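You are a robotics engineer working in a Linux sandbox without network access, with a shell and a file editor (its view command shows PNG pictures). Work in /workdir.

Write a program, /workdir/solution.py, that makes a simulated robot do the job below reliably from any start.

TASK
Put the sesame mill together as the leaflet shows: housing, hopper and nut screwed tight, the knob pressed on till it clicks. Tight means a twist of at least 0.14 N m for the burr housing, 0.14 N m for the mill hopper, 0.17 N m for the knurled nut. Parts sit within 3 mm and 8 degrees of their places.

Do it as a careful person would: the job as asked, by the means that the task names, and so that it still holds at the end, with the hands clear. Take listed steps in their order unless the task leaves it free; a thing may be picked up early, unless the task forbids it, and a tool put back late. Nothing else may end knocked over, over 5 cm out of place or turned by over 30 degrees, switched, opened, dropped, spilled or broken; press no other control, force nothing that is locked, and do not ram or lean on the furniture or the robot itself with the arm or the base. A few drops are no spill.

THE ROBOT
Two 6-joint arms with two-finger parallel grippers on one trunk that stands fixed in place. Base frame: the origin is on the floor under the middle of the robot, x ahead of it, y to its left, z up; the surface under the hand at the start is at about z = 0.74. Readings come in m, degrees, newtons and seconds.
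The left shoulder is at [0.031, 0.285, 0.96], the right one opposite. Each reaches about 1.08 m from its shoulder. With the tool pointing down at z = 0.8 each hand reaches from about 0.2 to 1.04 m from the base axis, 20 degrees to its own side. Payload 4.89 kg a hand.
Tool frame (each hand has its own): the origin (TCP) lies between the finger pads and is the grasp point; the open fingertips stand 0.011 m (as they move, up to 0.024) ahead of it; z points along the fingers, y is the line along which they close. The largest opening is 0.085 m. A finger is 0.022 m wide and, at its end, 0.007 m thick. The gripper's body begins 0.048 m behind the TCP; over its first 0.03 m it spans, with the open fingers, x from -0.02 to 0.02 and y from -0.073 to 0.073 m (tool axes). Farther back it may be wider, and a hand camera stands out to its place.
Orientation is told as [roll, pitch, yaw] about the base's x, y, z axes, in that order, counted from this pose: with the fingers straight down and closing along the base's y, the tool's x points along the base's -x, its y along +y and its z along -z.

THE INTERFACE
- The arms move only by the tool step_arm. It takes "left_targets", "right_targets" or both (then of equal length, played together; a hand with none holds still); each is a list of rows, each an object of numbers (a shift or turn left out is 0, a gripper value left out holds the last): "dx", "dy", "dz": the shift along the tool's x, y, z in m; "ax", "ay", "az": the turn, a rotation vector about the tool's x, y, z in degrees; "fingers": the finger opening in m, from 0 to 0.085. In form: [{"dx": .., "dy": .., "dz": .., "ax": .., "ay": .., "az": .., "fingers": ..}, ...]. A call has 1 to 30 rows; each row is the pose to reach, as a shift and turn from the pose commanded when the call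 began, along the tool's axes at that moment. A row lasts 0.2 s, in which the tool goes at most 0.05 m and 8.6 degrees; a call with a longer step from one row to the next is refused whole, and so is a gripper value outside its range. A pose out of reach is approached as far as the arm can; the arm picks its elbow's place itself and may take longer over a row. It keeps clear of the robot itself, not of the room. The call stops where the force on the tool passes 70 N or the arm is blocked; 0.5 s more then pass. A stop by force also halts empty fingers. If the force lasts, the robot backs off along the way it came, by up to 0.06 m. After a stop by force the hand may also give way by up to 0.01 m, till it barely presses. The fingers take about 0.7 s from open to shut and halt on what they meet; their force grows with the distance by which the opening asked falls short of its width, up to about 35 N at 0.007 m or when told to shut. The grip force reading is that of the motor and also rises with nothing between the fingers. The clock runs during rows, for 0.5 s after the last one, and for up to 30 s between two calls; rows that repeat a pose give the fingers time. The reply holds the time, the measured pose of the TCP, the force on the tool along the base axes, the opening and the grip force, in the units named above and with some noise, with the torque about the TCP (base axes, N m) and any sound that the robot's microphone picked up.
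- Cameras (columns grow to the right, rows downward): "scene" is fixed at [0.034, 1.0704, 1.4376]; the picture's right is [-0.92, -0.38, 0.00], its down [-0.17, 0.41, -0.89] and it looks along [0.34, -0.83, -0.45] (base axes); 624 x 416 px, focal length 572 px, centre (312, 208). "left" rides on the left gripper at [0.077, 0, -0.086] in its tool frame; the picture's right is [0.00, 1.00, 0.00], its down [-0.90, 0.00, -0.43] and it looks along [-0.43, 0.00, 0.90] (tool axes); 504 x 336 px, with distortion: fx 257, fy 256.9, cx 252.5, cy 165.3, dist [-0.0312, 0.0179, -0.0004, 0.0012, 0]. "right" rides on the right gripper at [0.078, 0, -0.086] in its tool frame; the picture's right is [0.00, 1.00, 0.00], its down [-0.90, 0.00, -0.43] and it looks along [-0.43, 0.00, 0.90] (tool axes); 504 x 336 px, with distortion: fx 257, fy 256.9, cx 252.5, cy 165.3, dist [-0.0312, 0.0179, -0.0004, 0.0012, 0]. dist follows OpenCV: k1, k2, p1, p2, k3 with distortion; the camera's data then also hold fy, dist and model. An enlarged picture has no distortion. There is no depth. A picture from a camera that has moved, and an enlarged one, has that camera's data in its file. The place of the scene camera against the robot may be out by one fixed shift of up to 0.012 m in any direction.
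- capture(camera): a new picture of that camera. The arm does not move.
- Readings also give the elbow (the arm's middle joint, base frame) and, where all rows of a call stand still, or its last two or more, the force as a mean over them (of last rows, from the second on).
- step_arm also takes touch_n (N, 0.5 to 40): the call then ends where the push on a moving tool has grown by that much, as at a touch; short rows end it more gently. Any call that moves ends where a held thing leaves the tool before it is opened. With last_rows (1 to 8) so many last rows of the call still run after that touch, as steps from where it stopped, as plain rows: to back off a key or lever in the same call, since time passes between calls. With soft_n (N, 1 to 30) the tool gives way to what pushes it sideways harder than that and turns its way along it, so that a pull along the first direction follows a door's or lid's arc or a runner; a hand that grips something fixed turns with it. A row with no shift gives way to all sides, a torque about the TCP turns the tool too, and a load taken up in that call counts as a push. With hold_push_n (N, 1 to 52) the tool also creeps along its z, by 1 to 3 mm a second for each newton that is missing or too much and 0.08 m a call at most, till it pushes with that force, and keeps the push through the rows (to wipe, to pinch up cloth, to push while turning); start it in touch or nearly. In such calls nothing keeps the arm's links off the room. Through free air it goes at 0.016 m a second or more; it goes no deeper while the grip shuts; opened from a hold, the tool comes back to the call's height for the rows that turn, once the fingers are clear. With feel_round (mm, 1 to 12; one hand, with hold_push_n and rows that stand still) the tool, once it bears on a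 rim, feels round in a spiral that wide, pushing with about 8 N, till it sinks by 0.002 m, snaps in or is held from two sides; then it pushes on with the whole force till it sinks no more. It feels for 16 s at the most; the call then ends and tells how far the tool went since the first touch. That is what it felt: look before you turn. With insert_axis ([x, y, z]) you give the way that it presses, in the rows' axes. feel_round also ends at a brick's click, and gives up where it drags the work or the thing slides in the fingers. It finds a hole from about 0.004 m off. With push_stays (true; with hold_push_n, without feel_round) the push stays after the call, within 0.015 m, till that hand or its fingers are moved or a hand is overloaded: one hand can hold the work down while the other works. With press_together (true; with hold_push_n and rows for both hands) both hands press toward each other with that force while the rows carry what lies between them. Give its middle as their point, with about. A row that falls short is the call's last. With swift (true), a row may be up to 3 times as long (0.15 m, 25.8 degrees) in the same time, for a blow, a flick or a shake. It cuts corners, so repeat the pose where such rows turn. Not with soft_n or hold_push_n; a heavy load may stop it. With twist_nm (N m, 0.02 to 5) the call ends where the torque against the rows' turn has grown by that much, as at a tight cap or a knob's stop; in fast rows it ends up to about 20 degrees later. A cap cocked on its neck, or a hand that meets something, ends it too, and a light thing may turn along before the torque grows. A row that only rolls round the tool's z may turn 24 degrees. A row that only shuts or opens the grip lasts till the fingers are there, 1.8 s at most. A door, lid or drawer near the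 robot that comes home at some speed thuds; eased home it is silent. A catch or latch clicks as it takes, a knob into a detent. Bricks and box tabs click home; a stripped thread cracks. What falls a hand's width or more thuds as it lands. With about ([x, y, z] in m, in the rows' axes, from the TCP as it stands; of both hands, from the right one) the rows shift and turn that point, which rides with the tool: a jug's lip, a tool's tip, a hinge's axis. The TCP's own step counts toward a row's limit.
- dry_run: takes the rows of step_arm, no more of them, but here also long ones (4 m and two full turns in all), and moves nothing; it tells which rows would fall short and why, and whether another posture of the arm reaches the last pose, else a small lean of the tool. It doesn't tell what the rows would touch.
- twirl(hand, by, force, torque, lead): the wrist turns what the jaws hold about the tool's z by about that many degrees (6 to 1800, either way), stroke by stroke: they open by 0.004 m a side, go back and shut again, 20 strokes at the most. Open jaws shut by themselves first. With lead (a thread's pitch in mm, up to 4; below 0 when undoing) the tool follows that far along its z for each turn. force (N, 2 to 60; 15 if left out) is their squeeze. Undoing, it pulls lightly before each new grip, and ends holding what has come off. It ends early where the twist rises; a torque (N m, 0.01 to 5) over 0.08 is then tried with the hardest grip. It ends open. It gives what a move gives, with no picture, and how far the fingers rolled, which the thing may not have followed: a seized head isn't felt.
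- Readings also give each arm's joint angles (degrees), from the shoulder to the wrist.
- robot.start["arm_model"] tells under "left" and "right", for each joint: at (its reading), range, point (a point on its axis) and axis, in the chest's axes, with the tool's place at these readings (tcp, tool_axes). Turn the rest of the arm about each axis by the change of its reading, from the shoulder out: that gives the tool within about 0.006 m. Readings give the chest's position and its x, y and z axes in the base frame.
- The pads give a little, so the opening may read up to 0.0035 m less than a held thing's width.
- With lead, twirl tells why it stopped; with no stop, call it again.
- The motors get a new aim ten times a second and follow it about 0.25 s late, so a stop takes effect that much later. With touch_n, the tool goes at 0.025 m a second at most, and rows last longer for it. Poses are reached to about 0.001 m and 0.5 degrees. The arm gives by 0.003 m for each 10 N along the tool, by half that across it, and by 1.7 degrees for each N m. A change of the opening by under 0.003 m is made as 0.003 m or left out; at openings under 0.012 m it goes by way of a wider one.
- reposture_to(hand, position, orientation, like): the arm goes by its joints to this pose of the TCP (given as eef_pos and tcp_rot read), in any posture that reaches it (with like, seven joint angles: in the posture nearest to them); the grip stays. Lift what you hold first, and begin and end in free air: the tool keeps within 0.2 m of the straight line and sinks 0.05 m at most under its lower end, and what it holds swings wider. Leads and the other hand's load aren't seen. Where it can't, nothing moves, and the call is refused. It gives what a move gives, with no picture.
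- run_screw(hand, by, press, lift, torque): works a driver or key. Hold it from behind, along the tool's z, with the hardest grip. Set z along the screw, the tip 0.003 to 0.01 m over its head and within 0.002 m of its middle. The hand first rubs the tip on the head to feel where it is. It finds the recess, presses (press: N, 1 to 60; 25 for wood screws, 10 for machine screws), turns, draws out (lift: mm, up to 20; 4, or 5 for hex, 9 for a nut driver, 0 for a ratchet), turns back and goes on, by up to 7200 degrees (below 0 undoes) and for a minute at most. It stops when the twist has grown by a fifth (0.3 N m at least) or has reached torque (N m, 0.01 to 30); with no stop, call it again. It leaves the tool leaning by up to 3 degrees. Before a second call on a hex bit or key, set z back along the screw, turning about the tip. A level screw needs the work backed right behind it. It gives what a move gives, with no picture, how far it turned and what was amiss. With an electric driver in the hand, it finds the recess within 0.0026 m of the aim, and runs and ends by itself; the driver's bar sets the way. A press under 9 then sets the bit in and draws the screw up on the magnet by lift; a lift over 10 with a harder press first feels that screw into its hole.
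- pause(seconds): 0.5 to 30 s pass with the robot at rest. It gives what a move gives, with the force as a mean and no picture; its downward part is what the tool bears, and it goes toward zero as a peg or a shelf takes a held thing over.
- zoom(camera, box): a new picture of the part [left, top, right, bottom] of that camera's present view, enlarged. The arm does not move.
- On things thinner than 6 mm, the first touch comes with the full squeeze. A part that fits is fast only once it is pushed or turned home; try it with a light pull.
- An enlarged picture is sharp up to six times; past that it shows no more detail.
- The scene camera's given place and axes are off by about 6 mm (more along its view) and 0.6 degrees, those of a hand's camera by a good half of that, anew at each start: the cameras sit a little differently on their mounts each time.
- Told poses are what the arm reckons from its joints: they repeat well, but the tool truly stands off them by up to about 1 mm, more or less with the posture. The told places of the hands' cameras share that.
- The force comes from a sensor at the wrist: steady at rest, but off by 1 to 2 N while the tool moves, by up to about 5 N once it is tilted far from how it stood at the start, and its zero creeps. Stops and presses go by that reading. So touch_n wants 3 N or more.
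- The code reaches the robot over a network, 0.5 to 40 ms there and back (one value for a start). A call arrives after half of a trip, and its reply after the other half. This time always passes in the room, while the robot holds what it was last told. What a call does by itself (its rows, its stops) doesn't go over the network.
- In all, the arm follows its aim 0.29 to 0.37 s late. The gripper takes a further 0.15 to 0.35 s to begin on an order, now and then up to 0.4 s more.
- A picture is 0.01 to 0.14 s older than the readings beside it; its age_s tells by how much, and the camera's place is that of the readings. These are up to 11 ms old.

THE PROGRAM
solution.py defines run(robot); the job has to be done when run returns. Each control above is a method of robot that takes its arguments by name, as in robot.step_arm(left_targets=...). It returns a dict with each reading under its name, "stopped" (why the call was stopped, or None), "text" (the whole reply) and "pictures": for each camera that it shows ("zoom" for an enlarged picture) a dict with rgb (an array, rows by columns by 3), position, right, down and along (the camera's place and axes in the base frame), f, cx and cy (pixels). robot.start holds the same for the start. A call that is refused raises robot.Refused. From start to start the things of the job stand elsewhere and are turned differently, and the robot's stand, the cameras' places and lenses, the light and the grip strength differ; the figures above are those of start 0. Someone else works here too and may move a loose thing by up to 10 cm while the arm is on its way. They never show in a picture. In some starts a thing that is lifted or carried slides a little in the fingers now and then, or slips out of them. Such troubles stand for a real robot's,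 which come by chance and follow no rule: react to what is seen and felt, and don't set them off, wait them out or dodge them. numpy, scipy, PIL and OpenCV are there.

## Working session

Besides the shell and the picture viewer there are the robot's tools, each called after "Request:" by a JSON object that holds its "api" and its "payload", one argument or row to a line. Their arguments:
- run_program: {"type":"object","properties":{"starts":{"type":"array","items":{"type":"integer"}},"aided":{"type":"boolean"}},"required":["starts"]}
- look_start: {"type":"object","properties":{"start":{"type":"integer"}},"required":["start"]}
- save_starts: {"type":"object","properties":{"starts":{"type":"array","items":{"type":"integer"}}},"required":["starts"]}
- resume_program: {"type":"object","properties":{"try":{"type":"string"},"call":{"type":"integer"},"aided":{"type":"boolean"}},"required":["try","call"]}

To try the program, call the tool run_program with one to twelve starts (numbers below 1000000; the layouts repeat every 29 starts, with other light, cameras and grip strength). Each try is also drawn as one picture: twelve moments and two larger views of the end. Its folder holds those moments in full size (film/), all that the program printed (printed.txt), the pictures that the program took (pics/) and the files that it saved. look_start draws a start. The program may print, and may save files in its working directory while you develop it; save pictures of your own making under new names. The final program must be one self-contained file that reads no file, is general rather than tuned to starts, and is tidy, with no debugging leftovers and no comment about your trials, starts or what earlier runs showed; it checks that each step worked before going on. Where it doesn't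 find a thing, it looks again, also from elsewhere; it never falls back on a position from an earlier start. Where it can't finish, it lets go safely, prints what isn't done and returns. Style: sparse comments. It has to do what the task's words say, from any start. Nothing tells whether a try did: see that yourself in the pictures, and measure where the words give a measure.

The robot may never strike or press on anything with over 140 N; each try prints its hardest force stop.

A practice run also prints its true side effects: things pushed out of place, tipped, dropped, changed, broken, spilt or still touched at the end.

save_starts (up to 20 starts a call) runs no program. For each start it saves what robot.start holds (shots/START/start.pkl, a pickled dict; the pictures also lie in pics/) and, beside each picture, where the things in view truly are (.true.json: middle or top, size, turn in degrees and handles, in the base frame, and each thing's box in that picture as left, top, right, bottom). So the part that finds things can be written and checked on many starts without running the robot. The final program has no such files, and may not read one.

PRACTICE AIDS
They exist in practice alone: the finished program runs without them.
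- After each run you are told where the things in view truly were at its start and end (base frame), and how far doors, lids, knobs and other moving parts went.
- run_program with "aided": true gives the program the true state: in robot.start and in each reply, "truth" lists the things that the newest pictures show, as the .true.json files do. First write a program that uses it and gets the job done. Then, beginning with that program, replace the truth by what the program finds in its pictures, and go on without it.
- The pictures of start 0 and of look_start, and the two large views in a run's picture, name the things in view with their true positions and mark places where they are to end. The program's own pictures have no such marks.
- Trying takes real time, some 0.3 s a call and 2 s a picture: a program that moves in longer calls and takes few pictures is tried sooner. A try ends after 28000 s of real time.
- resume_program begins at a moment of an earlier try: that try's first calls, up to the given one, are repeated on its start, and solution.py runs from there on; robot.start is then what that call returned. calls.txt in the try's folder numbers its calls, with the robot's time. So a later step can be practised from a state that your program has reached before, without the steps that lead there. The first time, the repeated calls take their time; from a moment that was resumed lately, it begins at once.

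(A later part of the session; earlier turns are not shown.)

```bash
cd /workdir && cat src/search.py
```

```text
# the tilts at which a loose part comes to rest, the small ones on a board's edge
TILTS = {
    'cup': (0,), 'housing': (0, 11, 22), 'shaft': (0,), 'cone': (0,), 'ring': (0, 12, 24), 'sleeve': (0, 90), 'hopper': (0, 11, 22),
    'lid': (0, 11, 22), 'crank': (0,), 'nut': (0,), 'knob': (0, 56, 83)}

# yaw, pitch, distance and angle above the picture's middle; the first six within reach are used
CALIBRATION_VIEWS = ((0, 28, 0.25, 10), (0, 0, 0.2, 22), (-90, 0, 0.205, 0), (-90, 0, 0.2, 22), (90, 0, 0.205, 0), (90, 0, 0.2, 22),
                     (0, 15, 0.2, 22), (45, 20, 0.22, 15), (-45, 20, 0.22, 15), (0, 10, 0.22, 0), (-60, 20, 0.24, 0), (60, 20, 0.24, 0))


def middle_of(name, T):
    return apply(T, SHAPES[name].middle)


def best_of(scored):
    return max(scored, key=lambda entry: entry[0])


class Search(Scene):
    """Finding and measuring the parts with the hands' cameras."""

    def calibrate(self, hand):
        """Learns how the camera sits on its mount from views of the cup's mouth. The first hand gives the table's height, the second adopts it."""
        cup = SHAPES['cup']
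        mouth = loop(20.98, 46) * ([MM] * 3 + [1] * 3)
        seen = []
        self.park(self.other(hand))
        for yaw, pitch, distance, above in CALIBRATION_VIEWS:
            top = apply(self.parts['cup'], UP * cup.height)
            view = hand.viewpoint(top, facing(yaw, pitch), distance, above)
            if len(seen) == 6 or not self.clear(hand, view):
                continue
            self.travel(hand, view)
            shot = hand.shoot(top, 0.04 if seen else 0.055)
            starts = (shifted(self.parts['cup'], unit(shot.eye - top) * nearer * MM) for nearer in range(-15, 16, 5))
            poses = (fit(cup, slide(cup, T, [shot], 0.022, 0.001)[1], [shot], [3, 3, 3, 0.5, 0.5, 1]) for T in starts)
            quality, T = best_of((match(cup, T, [shot]), T) for T in poses)
            note('calibrate', 'cup', [shot], T, 'match %.2f' % quality, quality > 0.5)  # DEV
            if quality < 0.35:
                raise Failure('the cup is not where it was')
            if not seen:
                self.parts['cup'] = pose((*T[:2, 3], self.table))
            points = apply(T, mouth[:, :3])
            _, pixels, normals = shot.traced(points[shot.shows(points)], mouth[shot.shows(points), 3:])
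            offsets, clear = shot.edge_offsets(pixels, normals, 2.5)
            seen.append((shot, (pixels + normals * offsets[:, None])[clear > 0.3]))

        def gaps(x):
            hand.misfit = x[:6] * MM
            found = [x[:6] * 0.03, [0.1 * (x[8] - top[2] / MM)]]
            for shot, pixels in seen:
                shot.camera = hand.camera(shot.tool)
                found.append(np.linalg.norm(shot.on_level(pixels, x[8] * MM)[:, :2] / MM - x[6:8], axis=1) - 20.98)
            return np.concatenate(found)

        best = least_squares(gaps, np.r_[hand.misfit, top] / MM, loss='soft_l1', f_scale=0.15)
        print('calibrate', hand.name, len(seen), best.x.round(2), round(np.percentile(abs(gaps(best.x)), 90), 3))  # DEV
        if np.percentile(abs(gaps(best.x)), 90) > 0.6 or len(seen) < 4:
            hand.misfit = np.zeros(6)
            raise Failure(f'the views of the {hand.name} camera do not agree')
        foot = best.x[6:] * MM - UP * cup.height
        if self.other(hand).misfit.any():
            hand.sag = foot[2] - self.table
            hand.now, hand.aim = (shifted(T, -UP * hand.sag) for T in (hand.now, hand.aim))
        else:
            self.table = foot[2]
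        self.parts['cup'] = pose((*foot[:2], self.table))

    def survey(self, ahead, aside):
        """Wide shots from high up, in rows that end well short of the wall behind the leaflet."""
        farthest = max(self.parts['cup'][0, 3] + 0.2 if 'cup' in self.parts else 0, 0.62)
        shots = []
        for hand in sorted(self.hands, key=lambda hand: hand.side * hand.aim[1, 3]):
            for x in np.arange(0.27 + ahead, min(farthest, 0.85), 0.14)[::-1 if hand.aim[0, 3] > 0.45 else 1]:
                view = pose((x, hand.side * aside, self.table + 0.32), DOWN)
                if self.clear(hand, view):
                    self.travel(hand, view)
                    shots.append(hand.shoot())
        note('survey', '', shots, None, quiet=True)  # DEV
        return Chart(shots, self.table)

    def furnish(self, chart):
        """Takes the boards, the leaflet and the wall from the chart."""
        self.boards = [(*B[:2, 3], yaw_of(B)) for B in map(chart.board, (1, -1))]
        edge = shifted(chart.leaflet(self.parts['cup'][:3, 3]), UP * self.table)
        self.fixtures = [Solid(edge @ pose(axes=posture(36, 0)) @ pose((0.1, 0, 0.165)), 0.1, 0.21, 0.165),
                         Solid(pose((edge[0, 3] + 1.27, 0, 1)), 1, 3, 3)]
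        print('boards', np.round(self.boards, 3).tolist(), 'leaflet', ptxt(edge))  # DEV

    def guesses(self, name, middle, rough=False):
        """Poses in which a loose part may rest with its middle over that point."""
        shape, found = SHAPES[name], []
        r, z = (shape.section - [0, shape.height / 2]).T
        levels = self.levels(middle, 0 if rough else 0.03)
        if name == 'shaft':
            levels = [level for level in levels if level > self.table]
        for tilt in TILTS[name]:
            if rough and 0 < tilt < 60:
                continue
            height = (r * np.sin(np.radians(tilt)) - z * np.cos(np.radians(tilt))).max()
            step = 10 if name == 'crank' else 360 if tilt == 0 else 30 if tilt < 40 or rough and name == 'knob' else 15
            for level in [self.table + 0.019] + levels * (not rough) if name == 'crank' else [self.table] if 0 < tilt < 60 else levels:
                found += [pose((*middle[:2], level + height), posture(tilt, heading)) @ pose(-shape.middle) for heading in range(0, 360, step)]
        return found

    def near(self, name, point):
        return [(SHAPES[other], T) for other, T in self.parts.items() if other != name and np.linalg.norm(T[:2, 3] - point[:2]) < 0.09]

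    def candidates(self, name, shot, middle, radius, step, count):
        """The poses round a point that suit an enlarged picture best."""
        shape, keyed, others = SHAPES[name], name == 'crank', self.near(name, middle)
        tried = sorted((slide(shape, T, [shot], radius, step, keyed, others) for T in self.guesses(name, middle)), key=lambda t: -t[0])
        return [fit(shape, T, [shot], [3, 3, 3, 6, 6, 6], keyed, others) for _, T in tried[:count]]

    def taken(self, name, T):
        """Whether a known part is in the way of this pose."""
        points = points_of(name, T)
        return any(solid.distance(points).min() < -0.003 for other, at in self.parts.items() for solid in solids_of(other, at))

    def leads(self, chart, names):
        """Likely poses of the parts in the wide shots, the likeliest first."""
        found = []
        leaflet = self.fixtures[0].distance(chart.cells.reshape(-1, 3) + UP * 0.05).reshape(chart.corners.shape) < 0.03
        for spot in chart.spots(~leaflet | (not self.boards), 48):
            shots = chart.nearest(spot)
            for name in names * bool(shots):
                shape = SHAPES[name]
                radius = max(0.014 + 0.7 * shape.radius, 0.02)
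                tried = [slide(shape, T, shots, radius, 0.002, name == 'crank') for T in self.guesses(name, spot, True)]
                found += [(value * likeness(name, T, shots), name, T) for value, T in sorted(tried, key=lambda t: -t[0])[:1]]
        return [lead for lead in sorted(found, key=lambda lead: -lead[0]) if lead[0] > 0.08]

    def glance(self, chart, point, names):
        """Enlarges a place from the nearest survey pose; returns the merit and pose of each of the parts if it were there."""
        wide = chart.nearest(point)
        hand = self.left if wide[0].tool[1, 3] > 0 else self.right
        self.travel(hand, wide[0].tool)
        shot = hand.shoot(point, 0.07 if {'shaft', 'crank'} & set(names) else 0.05)
        found = []
        for name in names:
            poses = [T for T in self.candidates(name, shot, point, 0.018, 0.0015, 3) if not self.taken(name, T)]
            merits = [match(SHAPES[name], T, [shot], name == 'crank', self.near(name, point)) * np.sqrt(likeness(name, T, wide)) for T in poses]
            found.append(best_of([(0, None), *zip(merits, poses)]))
        k = max(range(len(names)), key=lambda k: found[k][0])  # DEV
        note('glance', names[k], [shot], found[k][1], ' '.join('%s %.2f' % (n, f[0]) for n, f in sorted(zip(names, found), key=lambda e: -e[1][0])[:3]))  # DEV
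        return found

    def assign(self, names, glances):
        """Gives each part the place that suits it, at most one part to a place; returns their merits."""
        merits = np.array([[merit for merit, _ in found] for found in glances])
        given = {}
        for name in names:
            self.parts.pop(name, None)
        for row, column in zip(*linear_sum_assignment(merits * (merits > 0.4), maximize=True)):
            merit, T = glances[row][column]
            if merit > 0.4:
                given[names[column]] = merit
                self.parts[names[column]] = pose((*T[:2, 3], self.table)) if names[column] == 'cup' else T
        return given

    def find(self, names):
        """Searches the table for those of the parts whose places are not known, if need be again from elsewhere."""
        for ahead, aside in ((0, 0.27), (0.06, 0.42), (0.03, 0.2)):
            missing = [name for name in names if name not in self.parts]
            if not missing:
                return
            chart = self.survey(ahead, aside)
            if 'cup' in self.parts and not self.boards:
                self.furnish(chart)
            points, glances, unsure = [], [], missing
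            for value, name, T in self.leads(chart, missing):
                if not unsure or len(points) > len(missing) + 8:
                    break
                point = middle_of(name, T)
                fresh = all(np.linalg.norm(point - before) > 0.012 for before in points) and not self.taken(name, T)
                if fresh and (name in unsure or value > 0.45) and chart.nearest(point):
                    points.append(point)
                    glances.append(self.glance(chart, point, missing))
                    merits = self.assign(missing, glances)
                    unsure = [name for name in missing if merits.get(name, 0) < 0.5]

    def view_from_above(self, hand, point, distance, above=18):
        views = (hand.viewpoint(point, facing(yaw * hand.side, pitch), distance + more, above)
                 for more in (0, 0.04, 0.1) for pitch in (0, 15, -15) for yaw in (0, 45, -45, 90, -90, 135, -135))
        for view in views:
            if self.clear(hand, view):
                return view
        raise Failure(f'the {hand.name} arm cannot look there')

    def locate(self, hand, name):
        """Measures a part from two sides of the place where it was last seen."""
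        shape, before, keyed = SHAPES[name], self.parts[name], name == 'crank'
        middle, others = middle_of(name, before), self.near(name, before[:3, 3])
        top = middle + UP * shape.height / 2 * abs(before[2, 2])
        self.travel(hand, self.view_from_above(hand, top, 0.165))
        shots = [hand.shoot(top if name == 'shaft' else middle, 0.06 if keyed else (0.012 if name == 'shaft' else shape.reach) + 0.012)]
        poses = self.candidates(name, shots[0], middle, 0.012, 0.0008, 8)
        self.travel(hand, self.view_from_above(hand, middle, 0.19 + (shape.height / 2 if name == 'shaft' else 0), -3))
        shots.append(hand.shoot(middle, 0.06 if keyed else shape.reach + 0.008))
        poses = [fit(shape, T, shots, [3, 3, 5, 6, 6, 6], keyed, others) for T in poses]
        T = max(poses, key=lambda T: match(shape, T, shots, keyed, others))
        free = T  # DEV
        if tilt_of(T) < 4:
            T = fit(shape, pose(middle_of(name, T) - shape.middle, spin(UP, yaw_of(T))), shots, [2, 2, 2, 0.01, 0.01, 1], keyed, others)
        if shape.period:
            T = fit(shape, find_key(shape, T, shots, others), shots, [1, 1, 1, 0.01, 0.01, 3], True, others, (0.7, 0.4, 0.3), T[:3, :3])
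        quality = [match(shape, T, [shot], True, others) for shot in shots]
        note('locate', name, shots, T, 'match %.2f %.2f free %s' % (*quality, ptxt(free)))  # DEV
        self.parts[name] = T
        if min(quality) < 0.33:
            del self.parts[name]
            raise Failure(f'the {name} is not where it was')
```

```bash
cd /workdir && cat src/job.py
```

```text
ORDER = ['housing', 'shaft', 'cone', 'ring', 'sleeve', 'hopper', 'lid', 'crank', 'nut', 'knob']
# width, height of the fingertips over the part's foot (mm), directions in which the jaws may close
ROUND = range(0, 360, 15)
GRIPS = {
    'cup': (59, 24, ROUND), 'housing': (58, 11, ROUND), 'shaft': (7, 72, range(0, 360, 60)), 'cone': (18, 15, range(0, 360, 60)), 'ring': (40.8, 18, ROUND),
    'sleeve': (15, 25, ROUND), 'hopper': (58, 30, ROUND), 'lid': (58, 8.5, ROUND), 'crank': (19, 3, (90,)),
    'nut': (24, 3.5, ROUND), 'knob': (24, 12, ROUND)}
# height of each part's foot in the finished mill (mm)
SEATS = {'cup': 0, 'housing': 38.2, 'shaft': 39.2, 'cone': 53, 'ring': 52.4, 'sleeve': 77.8, 'hopper': 60.6, 'lid': 103.7, 'crank': 123.4,
         'nut': 135.2, 'knob': 127}
# pitch, and height over the seat at which the thread begins (mm)
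THREADS = {'housing': (3, 4.6), 'hopper': (3, 4.6), 'nut': (1, 6.6)}
# the part that a keyed part has to be turned to, and the angle between the ways it fits
MATES = {'cone': ('shaft', 60), 'crank': ('shaft', 60), 'ring': ('housing', 180)}


def width_of(name):
    return GRIPS[name][0] * MM


class Handling(Search):
    """Picking parts up and setting them down."""

    def __init__(self, robot):
        super().__init__(robot)
        self.origins = {}
        self.blocked = []

    def merit(self, hand, G, opening, name):
        """How freely the open hand comes in to a part; below 0 where it does not."""
        poses, balls = [G, backed(G, 0.02), backed(G, 0.05)], hull(opening)
        floor, side = (self.room(hand, poses, balls, solids) / MM for solids in (self.floors(), self.things(name)))
        tried = sum(np.linalg.norm(G[:3, 3] - B[:3, 3]) < 0.01 and abs(G[:3, 1] @ B[:3, 1]) > 0.8 for B in self.blocked)
        ease = min(floor, side) if min(floor, side) < 0.5 else 2 * min(floor, 3) + min(side, 8) + min(hand.links.slack(G), 20) / 5
        return ease - 12 * tried

    def grasps(self, name, slant=0):
        _, height, directions = GRIPS[name]
        fingertips = self.parts[name] @ pose((0, 0, height * MM + 0.011 * abs(np.sin(np.radians(slant)))))
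        return [backed(fingertips @ pose(axes=facing(direction - 90, slant)), tip(width_of(name))) for direction in directions]

    def choose(self, hand, name, grasps):
        """The best of the grasps: its merit, its pose and the opening to come in with."""
        return best_of((self.merit(hand, G, width_of(name) + spare, name) * (0.9 + spare * 6) - angle(G[:3, 0], DOWN[:, 0]) / 180, G, width_of(name) + spare)
                       for G in grasps for spare in (0.018, 0.01))

    def depth(self, name, held, opening):
        """How far the hand backs off till its fingertips are clear of the part."""
        return tip(opening) - points_of(name, held)[:, 2].min() + 0.009

    def take(self, hand, name, G, opening):
        self.blocked.append(G)
        above = backed(G, self.depth(name, inv(G) @ self.parts[name], opening))
        self.travel(hand, above, opening)
        hand.settle(above)
        hand.follow([G], touch_n=4, rest=1)
        if np.linalg.norm(hand.now[:3, 3] - G[:3, 3]) < 0.002:
            hand.settle(G)
            hand.grip(0)
        print('[%d] gripped' % COUNT[0], name, hand.opening, 'merit %.1f' % (self.merit(hand, G, opening, name) + 12), ptxt(hand.now @ pose(axes=DOWN)))  # DEV
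        if abs(hand.opening - width_of(name)) > 0.003:
            hand.grip(max(opening, hand.opening + 0.008))
            hand.follow([above], pace=0.5)
            raise Failure(f'the {name} was not gripped')
        self.blocked.pop()
        hand.part, hand.held = name, inv(hand.now) @ self.parts.pop(name)
        hand.follow([shifted(hand.aim, UP * 0.025)], pace=0.5, rest=1)

    def let_go(self, hand):
        hand.ease()
        name, hand.part = hand.part, None
        self.parts[name] = hand.load
        hand.grip(width_of(name) + 0.012)
        hand.aim = hand.now
        hand.follow([backed(hand.aim, self.depth(name, hand.held, hand.opening))], pace=0.5)

    def inspect(self, hand):
        """Measures how the part sits in the fingers, where it may have slid."""
        shape = SHAPES[hand.part]
        shot = hand.shoot(middle_of(hand.part, hand.load), shape.reach + 0.008)
        axes = shot.tool[:3, :3]
        kept = fit(shape, shot.tool @ hand.held, [shot], [0.06, 0.3, 0.06, 0.1, 0.1, 2], True, frame=axes)
        slips = (pose((x * MM, 0, z * MM), spin([0, 1, 0], turn)) for x in (-3, 0, 3) for z in (0, 4, 8) for turn in (-8, 0, 8))
        tried = sorted((shot.tool @ slip @ hand.held for slip in slips), key=lambda T: -match(shape, T, [shot], True, blur=4))
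        slid = (fit(shape, T, [shot], [2, 0.5, 3, 1, 5, 3], True, frame=axes) for T in tried[:6])
        quality, T = best_of([(match(shape, kept, [shot], True) + 0.08, kept)] + [(match(shape, T, [shot], True), T) for T in slid])
        note('held', hand.part, [shot], T, '%s match %.2f %s -> %s' % ('kept' if T is kept else 'SLID', match(shape, T, [shot], True), ptxt(pose(axes=DOWN) @ hand.held), ptxt(pose(axes=DOWN) @ inv(shot.tool) @ T)))  # DEV
        if hand.opening < width_of(hand.part) - 0.005:
            raise Dropped(f'the {hand.part} slipped out')
        if quality < 0.25:
            raise Failure(f'the {hand.part} sits askew in the fingers')
        hand.held = inv(shot.tool) @ T

    def set_down(self, hand, rest):
        """Lowers the held part to a resting pose and lets go."""
        self.travel(hand, shifted(rest @ inv(hand.held), UP * 0.02))
        try:
            self.inspect(hand)
        except Failure as trouble:
            if isinstance(trouble, Dropped):
                raise
        goal = rest @ inv(hand.held)
        hand.follow([shifted(goal, UP * 0.015)], rest=1)
        hand.follow([shifted(goal, -UP * 0.003)], touch_n=3)
        self.let_go(hand)

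    def regrip(self, hand, foot, middle, yaw):
        """Takes a new grip at that yaw on the part whose foot is there, going by way of the middle yaw."""
        name = hand.part
        hand.ease()
        hand.grip(width_of(name) + 0.01)
        hand.aim = hand.now
        place = foot + UP * (GRIPS[name][1] * MM + tip(width_of(name)))
        hand.follow([pose(place, facing(a)) for a in np.linspace(middle + wrap(hand.yaw - middle), yaw, 3)], rest=1)
        hand.grip(0)
        hand.held = inv(hand.now) @ pose(foot)
        if abs(hand.opening - width_of(name)) > 0.004:
            raise Failure(f'the grip on the {name} was lost')

    def free_spots(self, hand, name):
        """Level places near a part with room to take it from above, the nearest first."""
        radius, middle = SHAPES[name].radius, middle_of(name, self.parts[name])
        stands = [solid for other in ('shaft', 'cone', 'crank') if other in self.origins for solid in solids_of(other, self.origins[other])]
        spots = []
        for far in (0, 0.03, 0.06, 0.09, 0.13):
            for spot in (middle + spin(UP, heading) @ [far, 0, 0] for heading in range(0, 360 if far else 1, 30)):
                levels = self.levels(spot, radius + 0.01)
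                spot = np.r_[spot[:2], levels[0]]
                gap = min(solid.distance(spot[None] + UP * 0.01)[0] for solid in self.things(name) + stands) - radius
                if len(levels) == 1 and hand.links.slack(pose(spot + UP * 0.03, DOWN)) > 6 and spot[0] >= min(middle[0], 0.3):
                    spots.append((far + 4 * max(0.03 - gap, 0), spot))
        return [spot for _, spot in sorted(spots, key=lambda entry: entry[0])]

    def side_grasps(self, name, slant, flip):
        """Grasps on a lying part, with the hand at that angle to its axis; the deepest first."""
        along = 0.011 * np.sin(np.radians(slant)) + SHAPES[name].height / 2 - 0.009
        axes = facing(0, slant) @ spin(UP, flip)
        return [self.parts[name] @ backed(pose((depth * MM, 0, along), axes), tip(width_of(name))) for depth in range(5, -5, -1)]

    def plan(self, hand, name, kinds, rests):
        """The best pair of grasp and resting pose: its merit, the grasp, the opening and the pose."""
        plans = [(-np.inf, None, None, None)]
        for ease, G, opening in (self.choose(hand, name, grasps) for grasps in kinds):
            for k, rest in enumerate(rests):
                P = rest @ inv(self.parts[name]) @ G
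                merit = min(ease, self.merit(hand, P, width_of(name) + 0.012, name))
                plans.append((merit - angle(G[:3, 0], P[:3, 0]) / 200 - 1.5 * k / len(rests), G, opening, rest))
        return best_of(plans)

    def stand_up(self, hand, name):
        """Sets a part that lies, or stands awkwardly, on its foot in a free place; failing that, lays it where this can be done."""
        T, spots = self.parts[name], self.free_spots(hand, name)[:4]
        upright = [pose(spot, spin(UP, yaw)) for spot in spots for yaw in range(0, 360, 30)]
        if tilt_of(T) < 40:
            plan = self.plan(hand, name, [self.grasps(name, slant) for slant in (0, 15, -15, 30, -30)], upright)
        else:
            T = self.parts[name] = pose(T[:3, 3], posture(tilt_of(T), np.degrees(np.arctan2(T[1, 2], T[0, 2]))))
            slants = (58, 180), (54, 180), (50, 180), (25, 0), (30, 0), (35, 0)
            plan = self.plan(hand, name, [self.side_grasps(name, *slant) for slant in slants], upright)
            if plan[0] < 0:
                later = inv(T) @ self.side_grasps(name, *slants[0])[-1]
                lying = [P for spot in spots for P in self.guesses(name, spot, True)
                         if tilt_of(P) > 60 and self.merit(hand, P @ later, width_of(name) + 0.018, name) > 12]
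                kinds = [self.side_grasps(name, tilt_of(T) + lean, flip) for lean in (0, 20, -20) for flip in (0, 180)]
                plan = best_of([plan, self.plan(hand, name, kinds, lying)])
        merit, G, opening, rest = plan
        if merit < -6:
            raise Failure(f'the {name} cannot be reached')
        print('stand up', merit, ptxt(G @ pose(axes=DOWN)), ptxt(rest), ptxt(rest @ inv(T) @ G @ pose(axes=DOWN)))  # DEV
        self.origins[name] = rest
        self.take(hand, name, G, opening)
        self.set_down(hand, rest)


class Job(Handling):
    """Putting the mill together on its cup."""

    def __init__(self, robot):
        super().__init__(robot)
        self.mill = ['cup']

    @property
    def axis(self):
        return self.parts['cup'][:3, 3]

    def seat(self, name, yaw=0.0):
        return pose(self.axis + UP * SEATS[name] * MM, spin(UP, yaw))

    def top(self):
        return self.table + max(SEATS[name] * MM + SHAPES[name].height for name in self.mill)

    def others(self, name):
        return [(SHAPES[other], self.parts[other]) for other in self.mill if other != name]

    def fetch(self, name):
        """Picks a part up, upright and from above; returns the hand."""
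        for _ in range(4):
            self.find([name])
            if name not in self.parts:
                raise Failure(f'the {name} was not found')
            side = -self.parts['crank'][1, 0] if name == 'nut' else self.parts[name][1, 3]
            hand = self.left if side > 0 else self.right
            self.park(self.other(hand))
            loose = self.parts[name][2, 3] < self.table + 0.045
            if loose:
                self.locate(hand, name)
                self.origins[name] = self.parts[name]
            merit, G, opening = self.choose(hand, name, self.grasps(name))
            if tilt_of(self.parts[name]) < 40 and (merit > 0 or not loose):
                self.take(hand, name, G, opening)
                return hand
            self.stand_up(hand, name)
        raise Failure(f'the {name} does not stay upright')

    def shift_mill(self, by):
        for name in self.mill:
            self.parts[name] = shifted(self.parts[name], by * [1, 1, 0])

    def widest(self):
        return next(name for name in ('lid', 'hopper', 'housing', 'cup') if name in self.mill)

    def measure_mill(self, hand):
        """Whether the mill shows near its known place, which is then corrected."""
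        name = self.widest()
        shape, T = SHAPES[name], self.parts[name]
        shot = hand.shoot(apply(T, UP * shape.height), 0.04)
        self.shift_mill(slide(shape, T, [shot], 0.01, others=self.others(name))[1][:3, 3] - T[:3, 3])
        start, others = self.parts[name], self.others(name)
        found = fit(shape, start, [shot], [2, 2, 0.05, 0.05, 0.05, 0.1], others=others)
        if shape.period and 'ring' not in self.mill:
            found = fit(shape, find_key(shape, found, [shot], others), [shot], [1, 1, 0.05, 0.05, 0.05, 3], True, others, (0.7, 0.4, 0.3))
        note('mill', name, [shot], found, 'match %.2f' % match(shape, found, [shot], others=others))  # DEV
        self.shift_mill(found[:3, 3] - start[:3, 3])
        self.parts[name] = self.seat(name, yaw_of(found))
        return match(shape, found, [shot], others=others) > 0.35

    def find_mill(self, hand):
        name = self.widest()
        shape, T = SHAPES[name], self.parts[name]
        self.travel(hand, self.view_from_above(hand, np.r_[self.axis[:2], self.top()], 0.3, 22))
        shot = hand.shoot(T[:3, 3], 0.17)
        value, found = slide(shape, T, [shot], 0.13, 0.002, others=self.others(name))
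        note('find', name, [shot], found, 'match %.2f' % value)  # DEV
        self.shift_mill(found[:3, 3] - T[:3, 3])

    def measure_shaft(self, hand):
        shape = SHAPES['tip']
        T = self.seat('shaft', yaw_of(self.parts['shaft']))
        foot = T[:3, 3]
        shot = hand.shoot(apply(T, UP * shape.height), 0.012)
        T = slide(shape, T, [shot], 0.007, 0.25 * MM)[1]
        T = fit(shape, T, [shot], [1, 1, 0.1, 0.05, 0.05, 0.1], spreads=(0.5, 0.3, 0.2))
        T = fit(shape, find_key(shape, T, [shot]), [shot], [1, 1, 0.1, 0.05, 0.05, 5], True, spreads=(0.3, 0.2, 0.15))
        note('shaft', 'tip', [shot], T, 'match %.2f' % match(shape, T, [shot], True))  # DEV
        lean = np.cross(UP, unit(apply(T, UP * shape.height) - foot))
        self.parts['shaft'] = pose(foot, spin(lean, 180 / np.pi) @ spin(UP, yaw_of(T)))

    def measure_crank(self, hand):
        """The crank's direction, and how far it droops on the shaft."""
        shape, others = SHAPES['crank'], self.others('crank')
        shot = hand.shoot(apply(self.parts['crank'], np.array([PIN / 2, 0, 0])), 0.05)
        droops = (self.seat('crank') @ pose(axes=posture(droop, heading)) for heading in range(0, 360, 3) for droop in (0, 6))
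        tried = sorted(droops, key=lambda T: -match(shape, T, [shot], True, others, 4))
        poses = [fit(shape, T, [shot], [1.5, 1.5, 0.1, 0.3, 1, 3], True, others, frame=T[:3, :3]) for T in tried[:4]]
        quality, self.parts['crank'] = best_of((match(shape, T, [shot], True, others), T) for T in poses)
        note('crank', 'crank', [shot], self.parts['crank'], 'match %.2f' % quality)  # DEV

    def place_of(self, name):
        """Where the part's foot comes to rest."""
        if name == 'knob':
            return apply(self.parts['crank'], np.array([PIN, 0, 0.0035]))
        return self.seat(name)[:3, 3]

    def tool_yaw(self, hand):
        """A yaw for the tool at which the held part fits its mate; the crank is to point to the hand that will hold it."""
        name, grip = hand.part, yaw_of(pose(axes=DOWN) @ hand.held)
        if name == 'nut':
            return yaw_of(self.parts['crank'])
        wanted = wrap(self.crank_heading() - grip) if name == 'crank' else 110 if name in THREADS else 0
        if name in MATES:
            mate, period = MATES[name]
            return wanted + wrap(yaw_of(self.parts[mate]) - grip - wanted, period)
        return wanted

    def crank_heading(self):
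        side = -1 if 'nut' in self.parts and self.parts['nut'][1, 3] > 0.15 else 1
        return side * np.interp(self.axis[0], [0.66, 0.8], [95, 135])

    def sight(self, hand):
        """Brings the camera over the part's place, with the part beside it, and measures both."""
        name = hand.part
        for attempt in range(3):
            height = self.top() + points_of(name, hand.held)[:, 2].max() + 0.018
            views = (pose(np.r_[self.place_of(name)[:2], height], facing(self.tool_yaw(hand) + turn)) @ pose((-0.058, 0, 0))
                     for turn in (0, 60, -60, 90, -90, 120, -120, 180))
            view = next((view for view in views if self.clear(hand, view)), None)
            if view is None:
                raise Failure(f'the {hand.name} arm does not reach the mill')
            self.travel(hand, view)
            if self.measure_mill(hand):
                break
            self.find_mill(hand)
        else:
            raise Failure('the mill was not found')
        if name in ('cone', 'sleeve', 'lid', 'crank', 'nut'):
            self.measure_shaft(hand)
        if 'crank' in self.mill:
            self.measure_crank(hand)
        self.inspect(hand)

    def bring(self, hand):
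        """Lowers the held part on to its place, or as near as the shaft's tip lets the hand come."""
        name = hand.part
        start = THREADS[name][1] * MM if name in THREADS else 0
        for attempt in range(3):
            self.sight(hand)
            place = self.place_of(name)
            lean = self.parts['shaft'][:3, 2] * [0.1, 0.1, 0] * (name in ('cone', 'sleeve', 'lid', 'crank', 'nut')) if 'shaft' in self.mill else 0
            goal = pose(place, spin(UP, self.tool_yaw(hand) + yaw_of(pose(axes=DOWN) @ hand.held))) @ inv(hand.held)
            entry = 0.016 if name == 'knob' else self.top() - place[2]
            palm = self.top() + 0.0015 - (goal[2, 3] + 0.048)
            above = shifted(goal, lean + UP * (entry + 0.005))
            self.travel(hand, above)
            hand.settle(above)
            path = [shifted(goal, lean + UP * (entry - 0.012))] * int(entry > 0.02)
            touched = hand.follow(path + [shifted(goal, lean * (name == 'nut') + UP * max(palm, start - 0.005))], touch_n=5, rest=1)
            left = hand.now[2, 3] - goal[2, 3]
            print('[%d] lowered' % COUNT[0], name, 'left %.1f' % (left / MM), 'palm %.1f' % (palm / MM), bool(touched), hand.force)  # DEV
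            if left < max(palm, start) + 0.0022 and (touched or palm > -0.003):
                return
            hand.follow([above], pace=0.5)
        raise Failure(f'the {name} does not go into its place')

    def confirm(self, hand, name):
        """Looks whether a part that was let go over its seat has sunk on to it."""
        shape, others, released = SHAPES[name], self.others(name), self.parts[name]
        seat = self.seat(name, yaw_of(released))
        shot = hand.shoot(middle_of(name, seat), shape.reach + 0.012)
        poses = [fit(shape, shifted(seat, UP * up * MM), [shot], [0.2, 0.2, 3, 0.3, 0.3, 3], True, others, (1, 0.6, 0.3)) for up in (0, 2, 4, 6, 8)]
        quality, T = best_of((match(shape, T, [shot], True, others), T) for T in poses)
        note('check', name, [shot], T, 'match %.2f up %.1f' % (quality, (T[2, 3] - seat[2, 3]) / MM))  # DEV
        if T[2, 3] - seat[2, 3] > 0.0025 and quality > 0.25:
            self.parts[name] = T
            raise Failure(f'the {name} has not sunk to its seat')

    def done(self, name):
        self.parts[name] = pose(self.place_of(name), spin(UP, yaw_of(self.parts[name])))
        self.mill.append(name)

    def set_in(self, name):
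        hand = self.fetch(name)
        self.bring(hand)
        if name == 'crank':
            hand.follow([turned(shifted(hand.aim, UP * 0.0005), self.axis, wrap(self.crank_heading() - yaw_of(hand.load)))], pace=0.5)
        self.let_go(hand)
        if name in ('cone', 'ring'):
            self.confirm(hand, name)
        self.done(name)

    def screw_on(self, name):
        """Screws housing or hopper home; the push keeps the cup from turning along."""
        hand = self.fetch(name)
        self.bring(hand)
        snapshot(self, name + '_on')  # DEV
        self.mill.append(name)
        seat = self.parts[name] = self.seat(name)
        centre, total, tight = hand.load[:2, 3], 0, False
        while total < 900 and not tight:
            if wrap(hand.yaw + 110, 400) < 15 or hand.load[2, 3] < seat[2, 3] - 0.005:
                self.regrip(hand, np.r_[centre, max(hand.load[2, 3], seat[2, 3])], 0, 110)
            push = 10 if total < 400 else 15 if total < 600 else 19
            hand.push(push)
            stopped, gain = hand.roll(hand.yaw + 110, pace=0.7 if total < 400 else 0.38, hold_push_n=push, twist_nm=np.clip(0.18 - hand.torque[2], 0.08, 0.3))
            total += max(gain, 10)
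            if stopped:
                hand.push(push)
                total += hand.roll(9, pace=0.13, hold_push_n=push, rest=1)[1]
            # fingers that have slid far down would hold the part below as well
            tight = hand.torque[2] > 0.19 and total > 490 and -0.008 < hand.load[2, 3] - seat[2, 3] < 0.003
            print('[%d] stroke' % COUNT[0], round(total), stopped, 'foot %.1f' % ((hand.load[2, 3] - self.seat(name)[2, 3]) / MM), hand.force, hand.torque, hand.opening)  # DEV
        self.let_go(hand)
        self.parts[name] = seat
        if not tight:
            raise Failure(f'the {name} is not screwed tight')

    def screw_nut(self):
        """Screws the nut home while the other hand's fingers stand either side of the crank's arm."""
        hand = self.fetch('nut')
        helper = self.other(hand)
        self.bring(hand)
        snapshot(self, 'nut_on')  # DEV
        self.mill.append('nut')
        self.parts['nut'] = self.seat('nut')
        middle = yaw_of(self.parts['crank'])
        fork = backed(self.seat('crank', middle) @ pose((0.057, 0, 0), facing(180, 52)), 0.014)
        self.travel(helper, backed(fork, 0.05), 0.04)
        try:
            helper.follow([fork], touch_n=4)
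            helper.grip(0.016)
            seat, (pitch, start), total, stopped = self.place_of('nut'), THREADS['nut'], 0, False
            first = next(a for a in range(75, 0, -5) if hand.links.slack(pose(hand.now[:3, 3], facing(middle + a))) > 6 or a == 5)
            while total < 2800 and not (stopped and total > 1900):
                if wrap(hand.yaw - middle + 75, 400) < 15:
                    self.regrip(hand, seat + UP * max(start - pitch * total / 360, 0) * MM, middle, middle + first)
                stopped, gain = hand.roll(wrap(hand.yaw - middle) + 75, twist_nm=np.clip(0.2 - hand.torque[2], 0.1, 0.3))
                total += max(gain, 15)
                print('[%d] stroke' % COUNT[0], round(total), stopped, 'foot %.1f' % ((hand.load[2, 3] - self.seat('nut')[2, 3]) / MM), hand.force, hand.torque, hand.opening)  # DEV
            twists = []
            # the pads slip on the knurl at about twice the twist asked for; short strokes keep the nut between them
            for yaw in (first, -15, first - 30):
                self.regrip(hand, seat, middle, middle + yaw)
                for _ in range(3):
                    hand.roll(12, pace=0.15, rest=1)
                    twists.append(hand.torque[2])
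            print('[%d] twists' % COUNT[0], np.array(twists))  # DEV
            self.let_go(hand)
        finally:
            helper.grip(0.04)
            helper.follow([backed(fork, 0.05)], pace=0.5)
        self.parts['nut'] = self.seat('nut')
        self.park(helper)
        if max(twists) < 0.2:
            raise Failure('the nut is not screwed tight')

    def press_knob(self):
        """Sets the knob on the crank's pin and presses on its top with both fingertips till it clicks."""
        hand = self.fetch('knob')
        hand.snapped = False
        self.bring(hand)
        snapshot(self, 'knob_on')  # DEV
        self.let_go(hand)
        self.mill.append('knob')
        hand.grip(0.013)
        above = pose(np.r_[self.parts['knob'][:2, 3], hand.aim[2, 3]], facing(yaw_of(self.parts['crank']) - 90 * np.sign(self.parts['crank'][1, 0])))
        hand.follow([above], rest=1)
        hand.settle(above)
        touched = hand.follow([shifted(above, -UP * 0.016)], touch_n=4)
        for force in (14, 24, 34, 44):
            if touched and not hand.snapped:
                hand.push(force, 5)
                print('[%d] press' % COUNT[0], force, hand.force, ptxt(hand.now @ pose(axes=DOWN)), hand.snapped)  # DEV
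        hand.ease()
        hand.follow([above], pace=0.5)
        if not hand.snapped:
            raise Failure('the knob did not click')

    def free_hands(self):
        """Puts back what is held; a part that is on the mill is only let go."""
        for hand in self.hands:
            try:
                if hand.part in self.mill:
                    self.let_go(hand)
                elif hand.part:
                    self.set_down(hand, self.origins[hand.part])
            except Dropped:
                hand.part = None

    def draw_near(self):
        """Brings a cup that stands at the edge of the arms' reach a little nearer."""
        if min(hand.links.slack(pose(self.axis + UP * 0.19, DOWN)) for hand in self.hands) < 15:
            self.set_down(self.fetch('cup'), shifted(self.origins['cup'], -0.04 * unit(self.origins['cup'][:3, 3] * [1, 1, 0])))
            self.parts['cup'] = pose((*self.axis[:2], self.table))

    def prepare(self):
        for attempt in range(3):
            self.find(['cup'])
            if 'cup' not in self.parts:
                break
            try:
                for hand in self.hands:
                    if not hand.misfit.any():
                        self.calibrate(hand)
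                self.find(ORDER)
                return self.draw_near()
            except Failure as trouble:
                print(f'Again: {trouble}.')
                del self.parts['cup']
        raise Failure('the cup was not found')

    def fit_part(self, name):
        step = {'housing': self.screw_on, 'hopper': self.screw_on, 'nut': lambda _: self.screw_nut(), 'knob': lambda _: self.press_knob()}.get(name, self.set_in)
        for attempt in range(6):
            try:
                return step(name)
            except Failure as trouble:
                if isinstance(trouble, Dropped):
                    for hand in self.hands:
                        hand.part = None
                self.free_hands()
                if name in self.mill or attempt == 5:
                    raise
                if attempt == 2:
                    self.parts.pop(name, None)
                print(f'Again: {trouble}.')


def run(robot):
    job = Job(robot)
    left = list(ORDER)
    left = resume(job, left)  # DEV
    try:
        job.prepare = (lambda: None) if job.boards else job.prepare  # DEV
        job.prepare()
        del job.prepare  # DEV
        while left:
            snapshot(job, 'pre_' + left[0])  # DEV
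            job.fit_part(left[0])
            left.pop(0)
        print('The mill is put together.')
    except (Failure, robot.Refused) as trouble:
        print(f'Not finished: {trouble}. Not done: {", ".join(left)}.')
    for hand in job.hands:
        try:
            job.park(hand)
        except (Failure, robot.Refused) as trouble:
            print(f'Not parked: {trouble}.')
```

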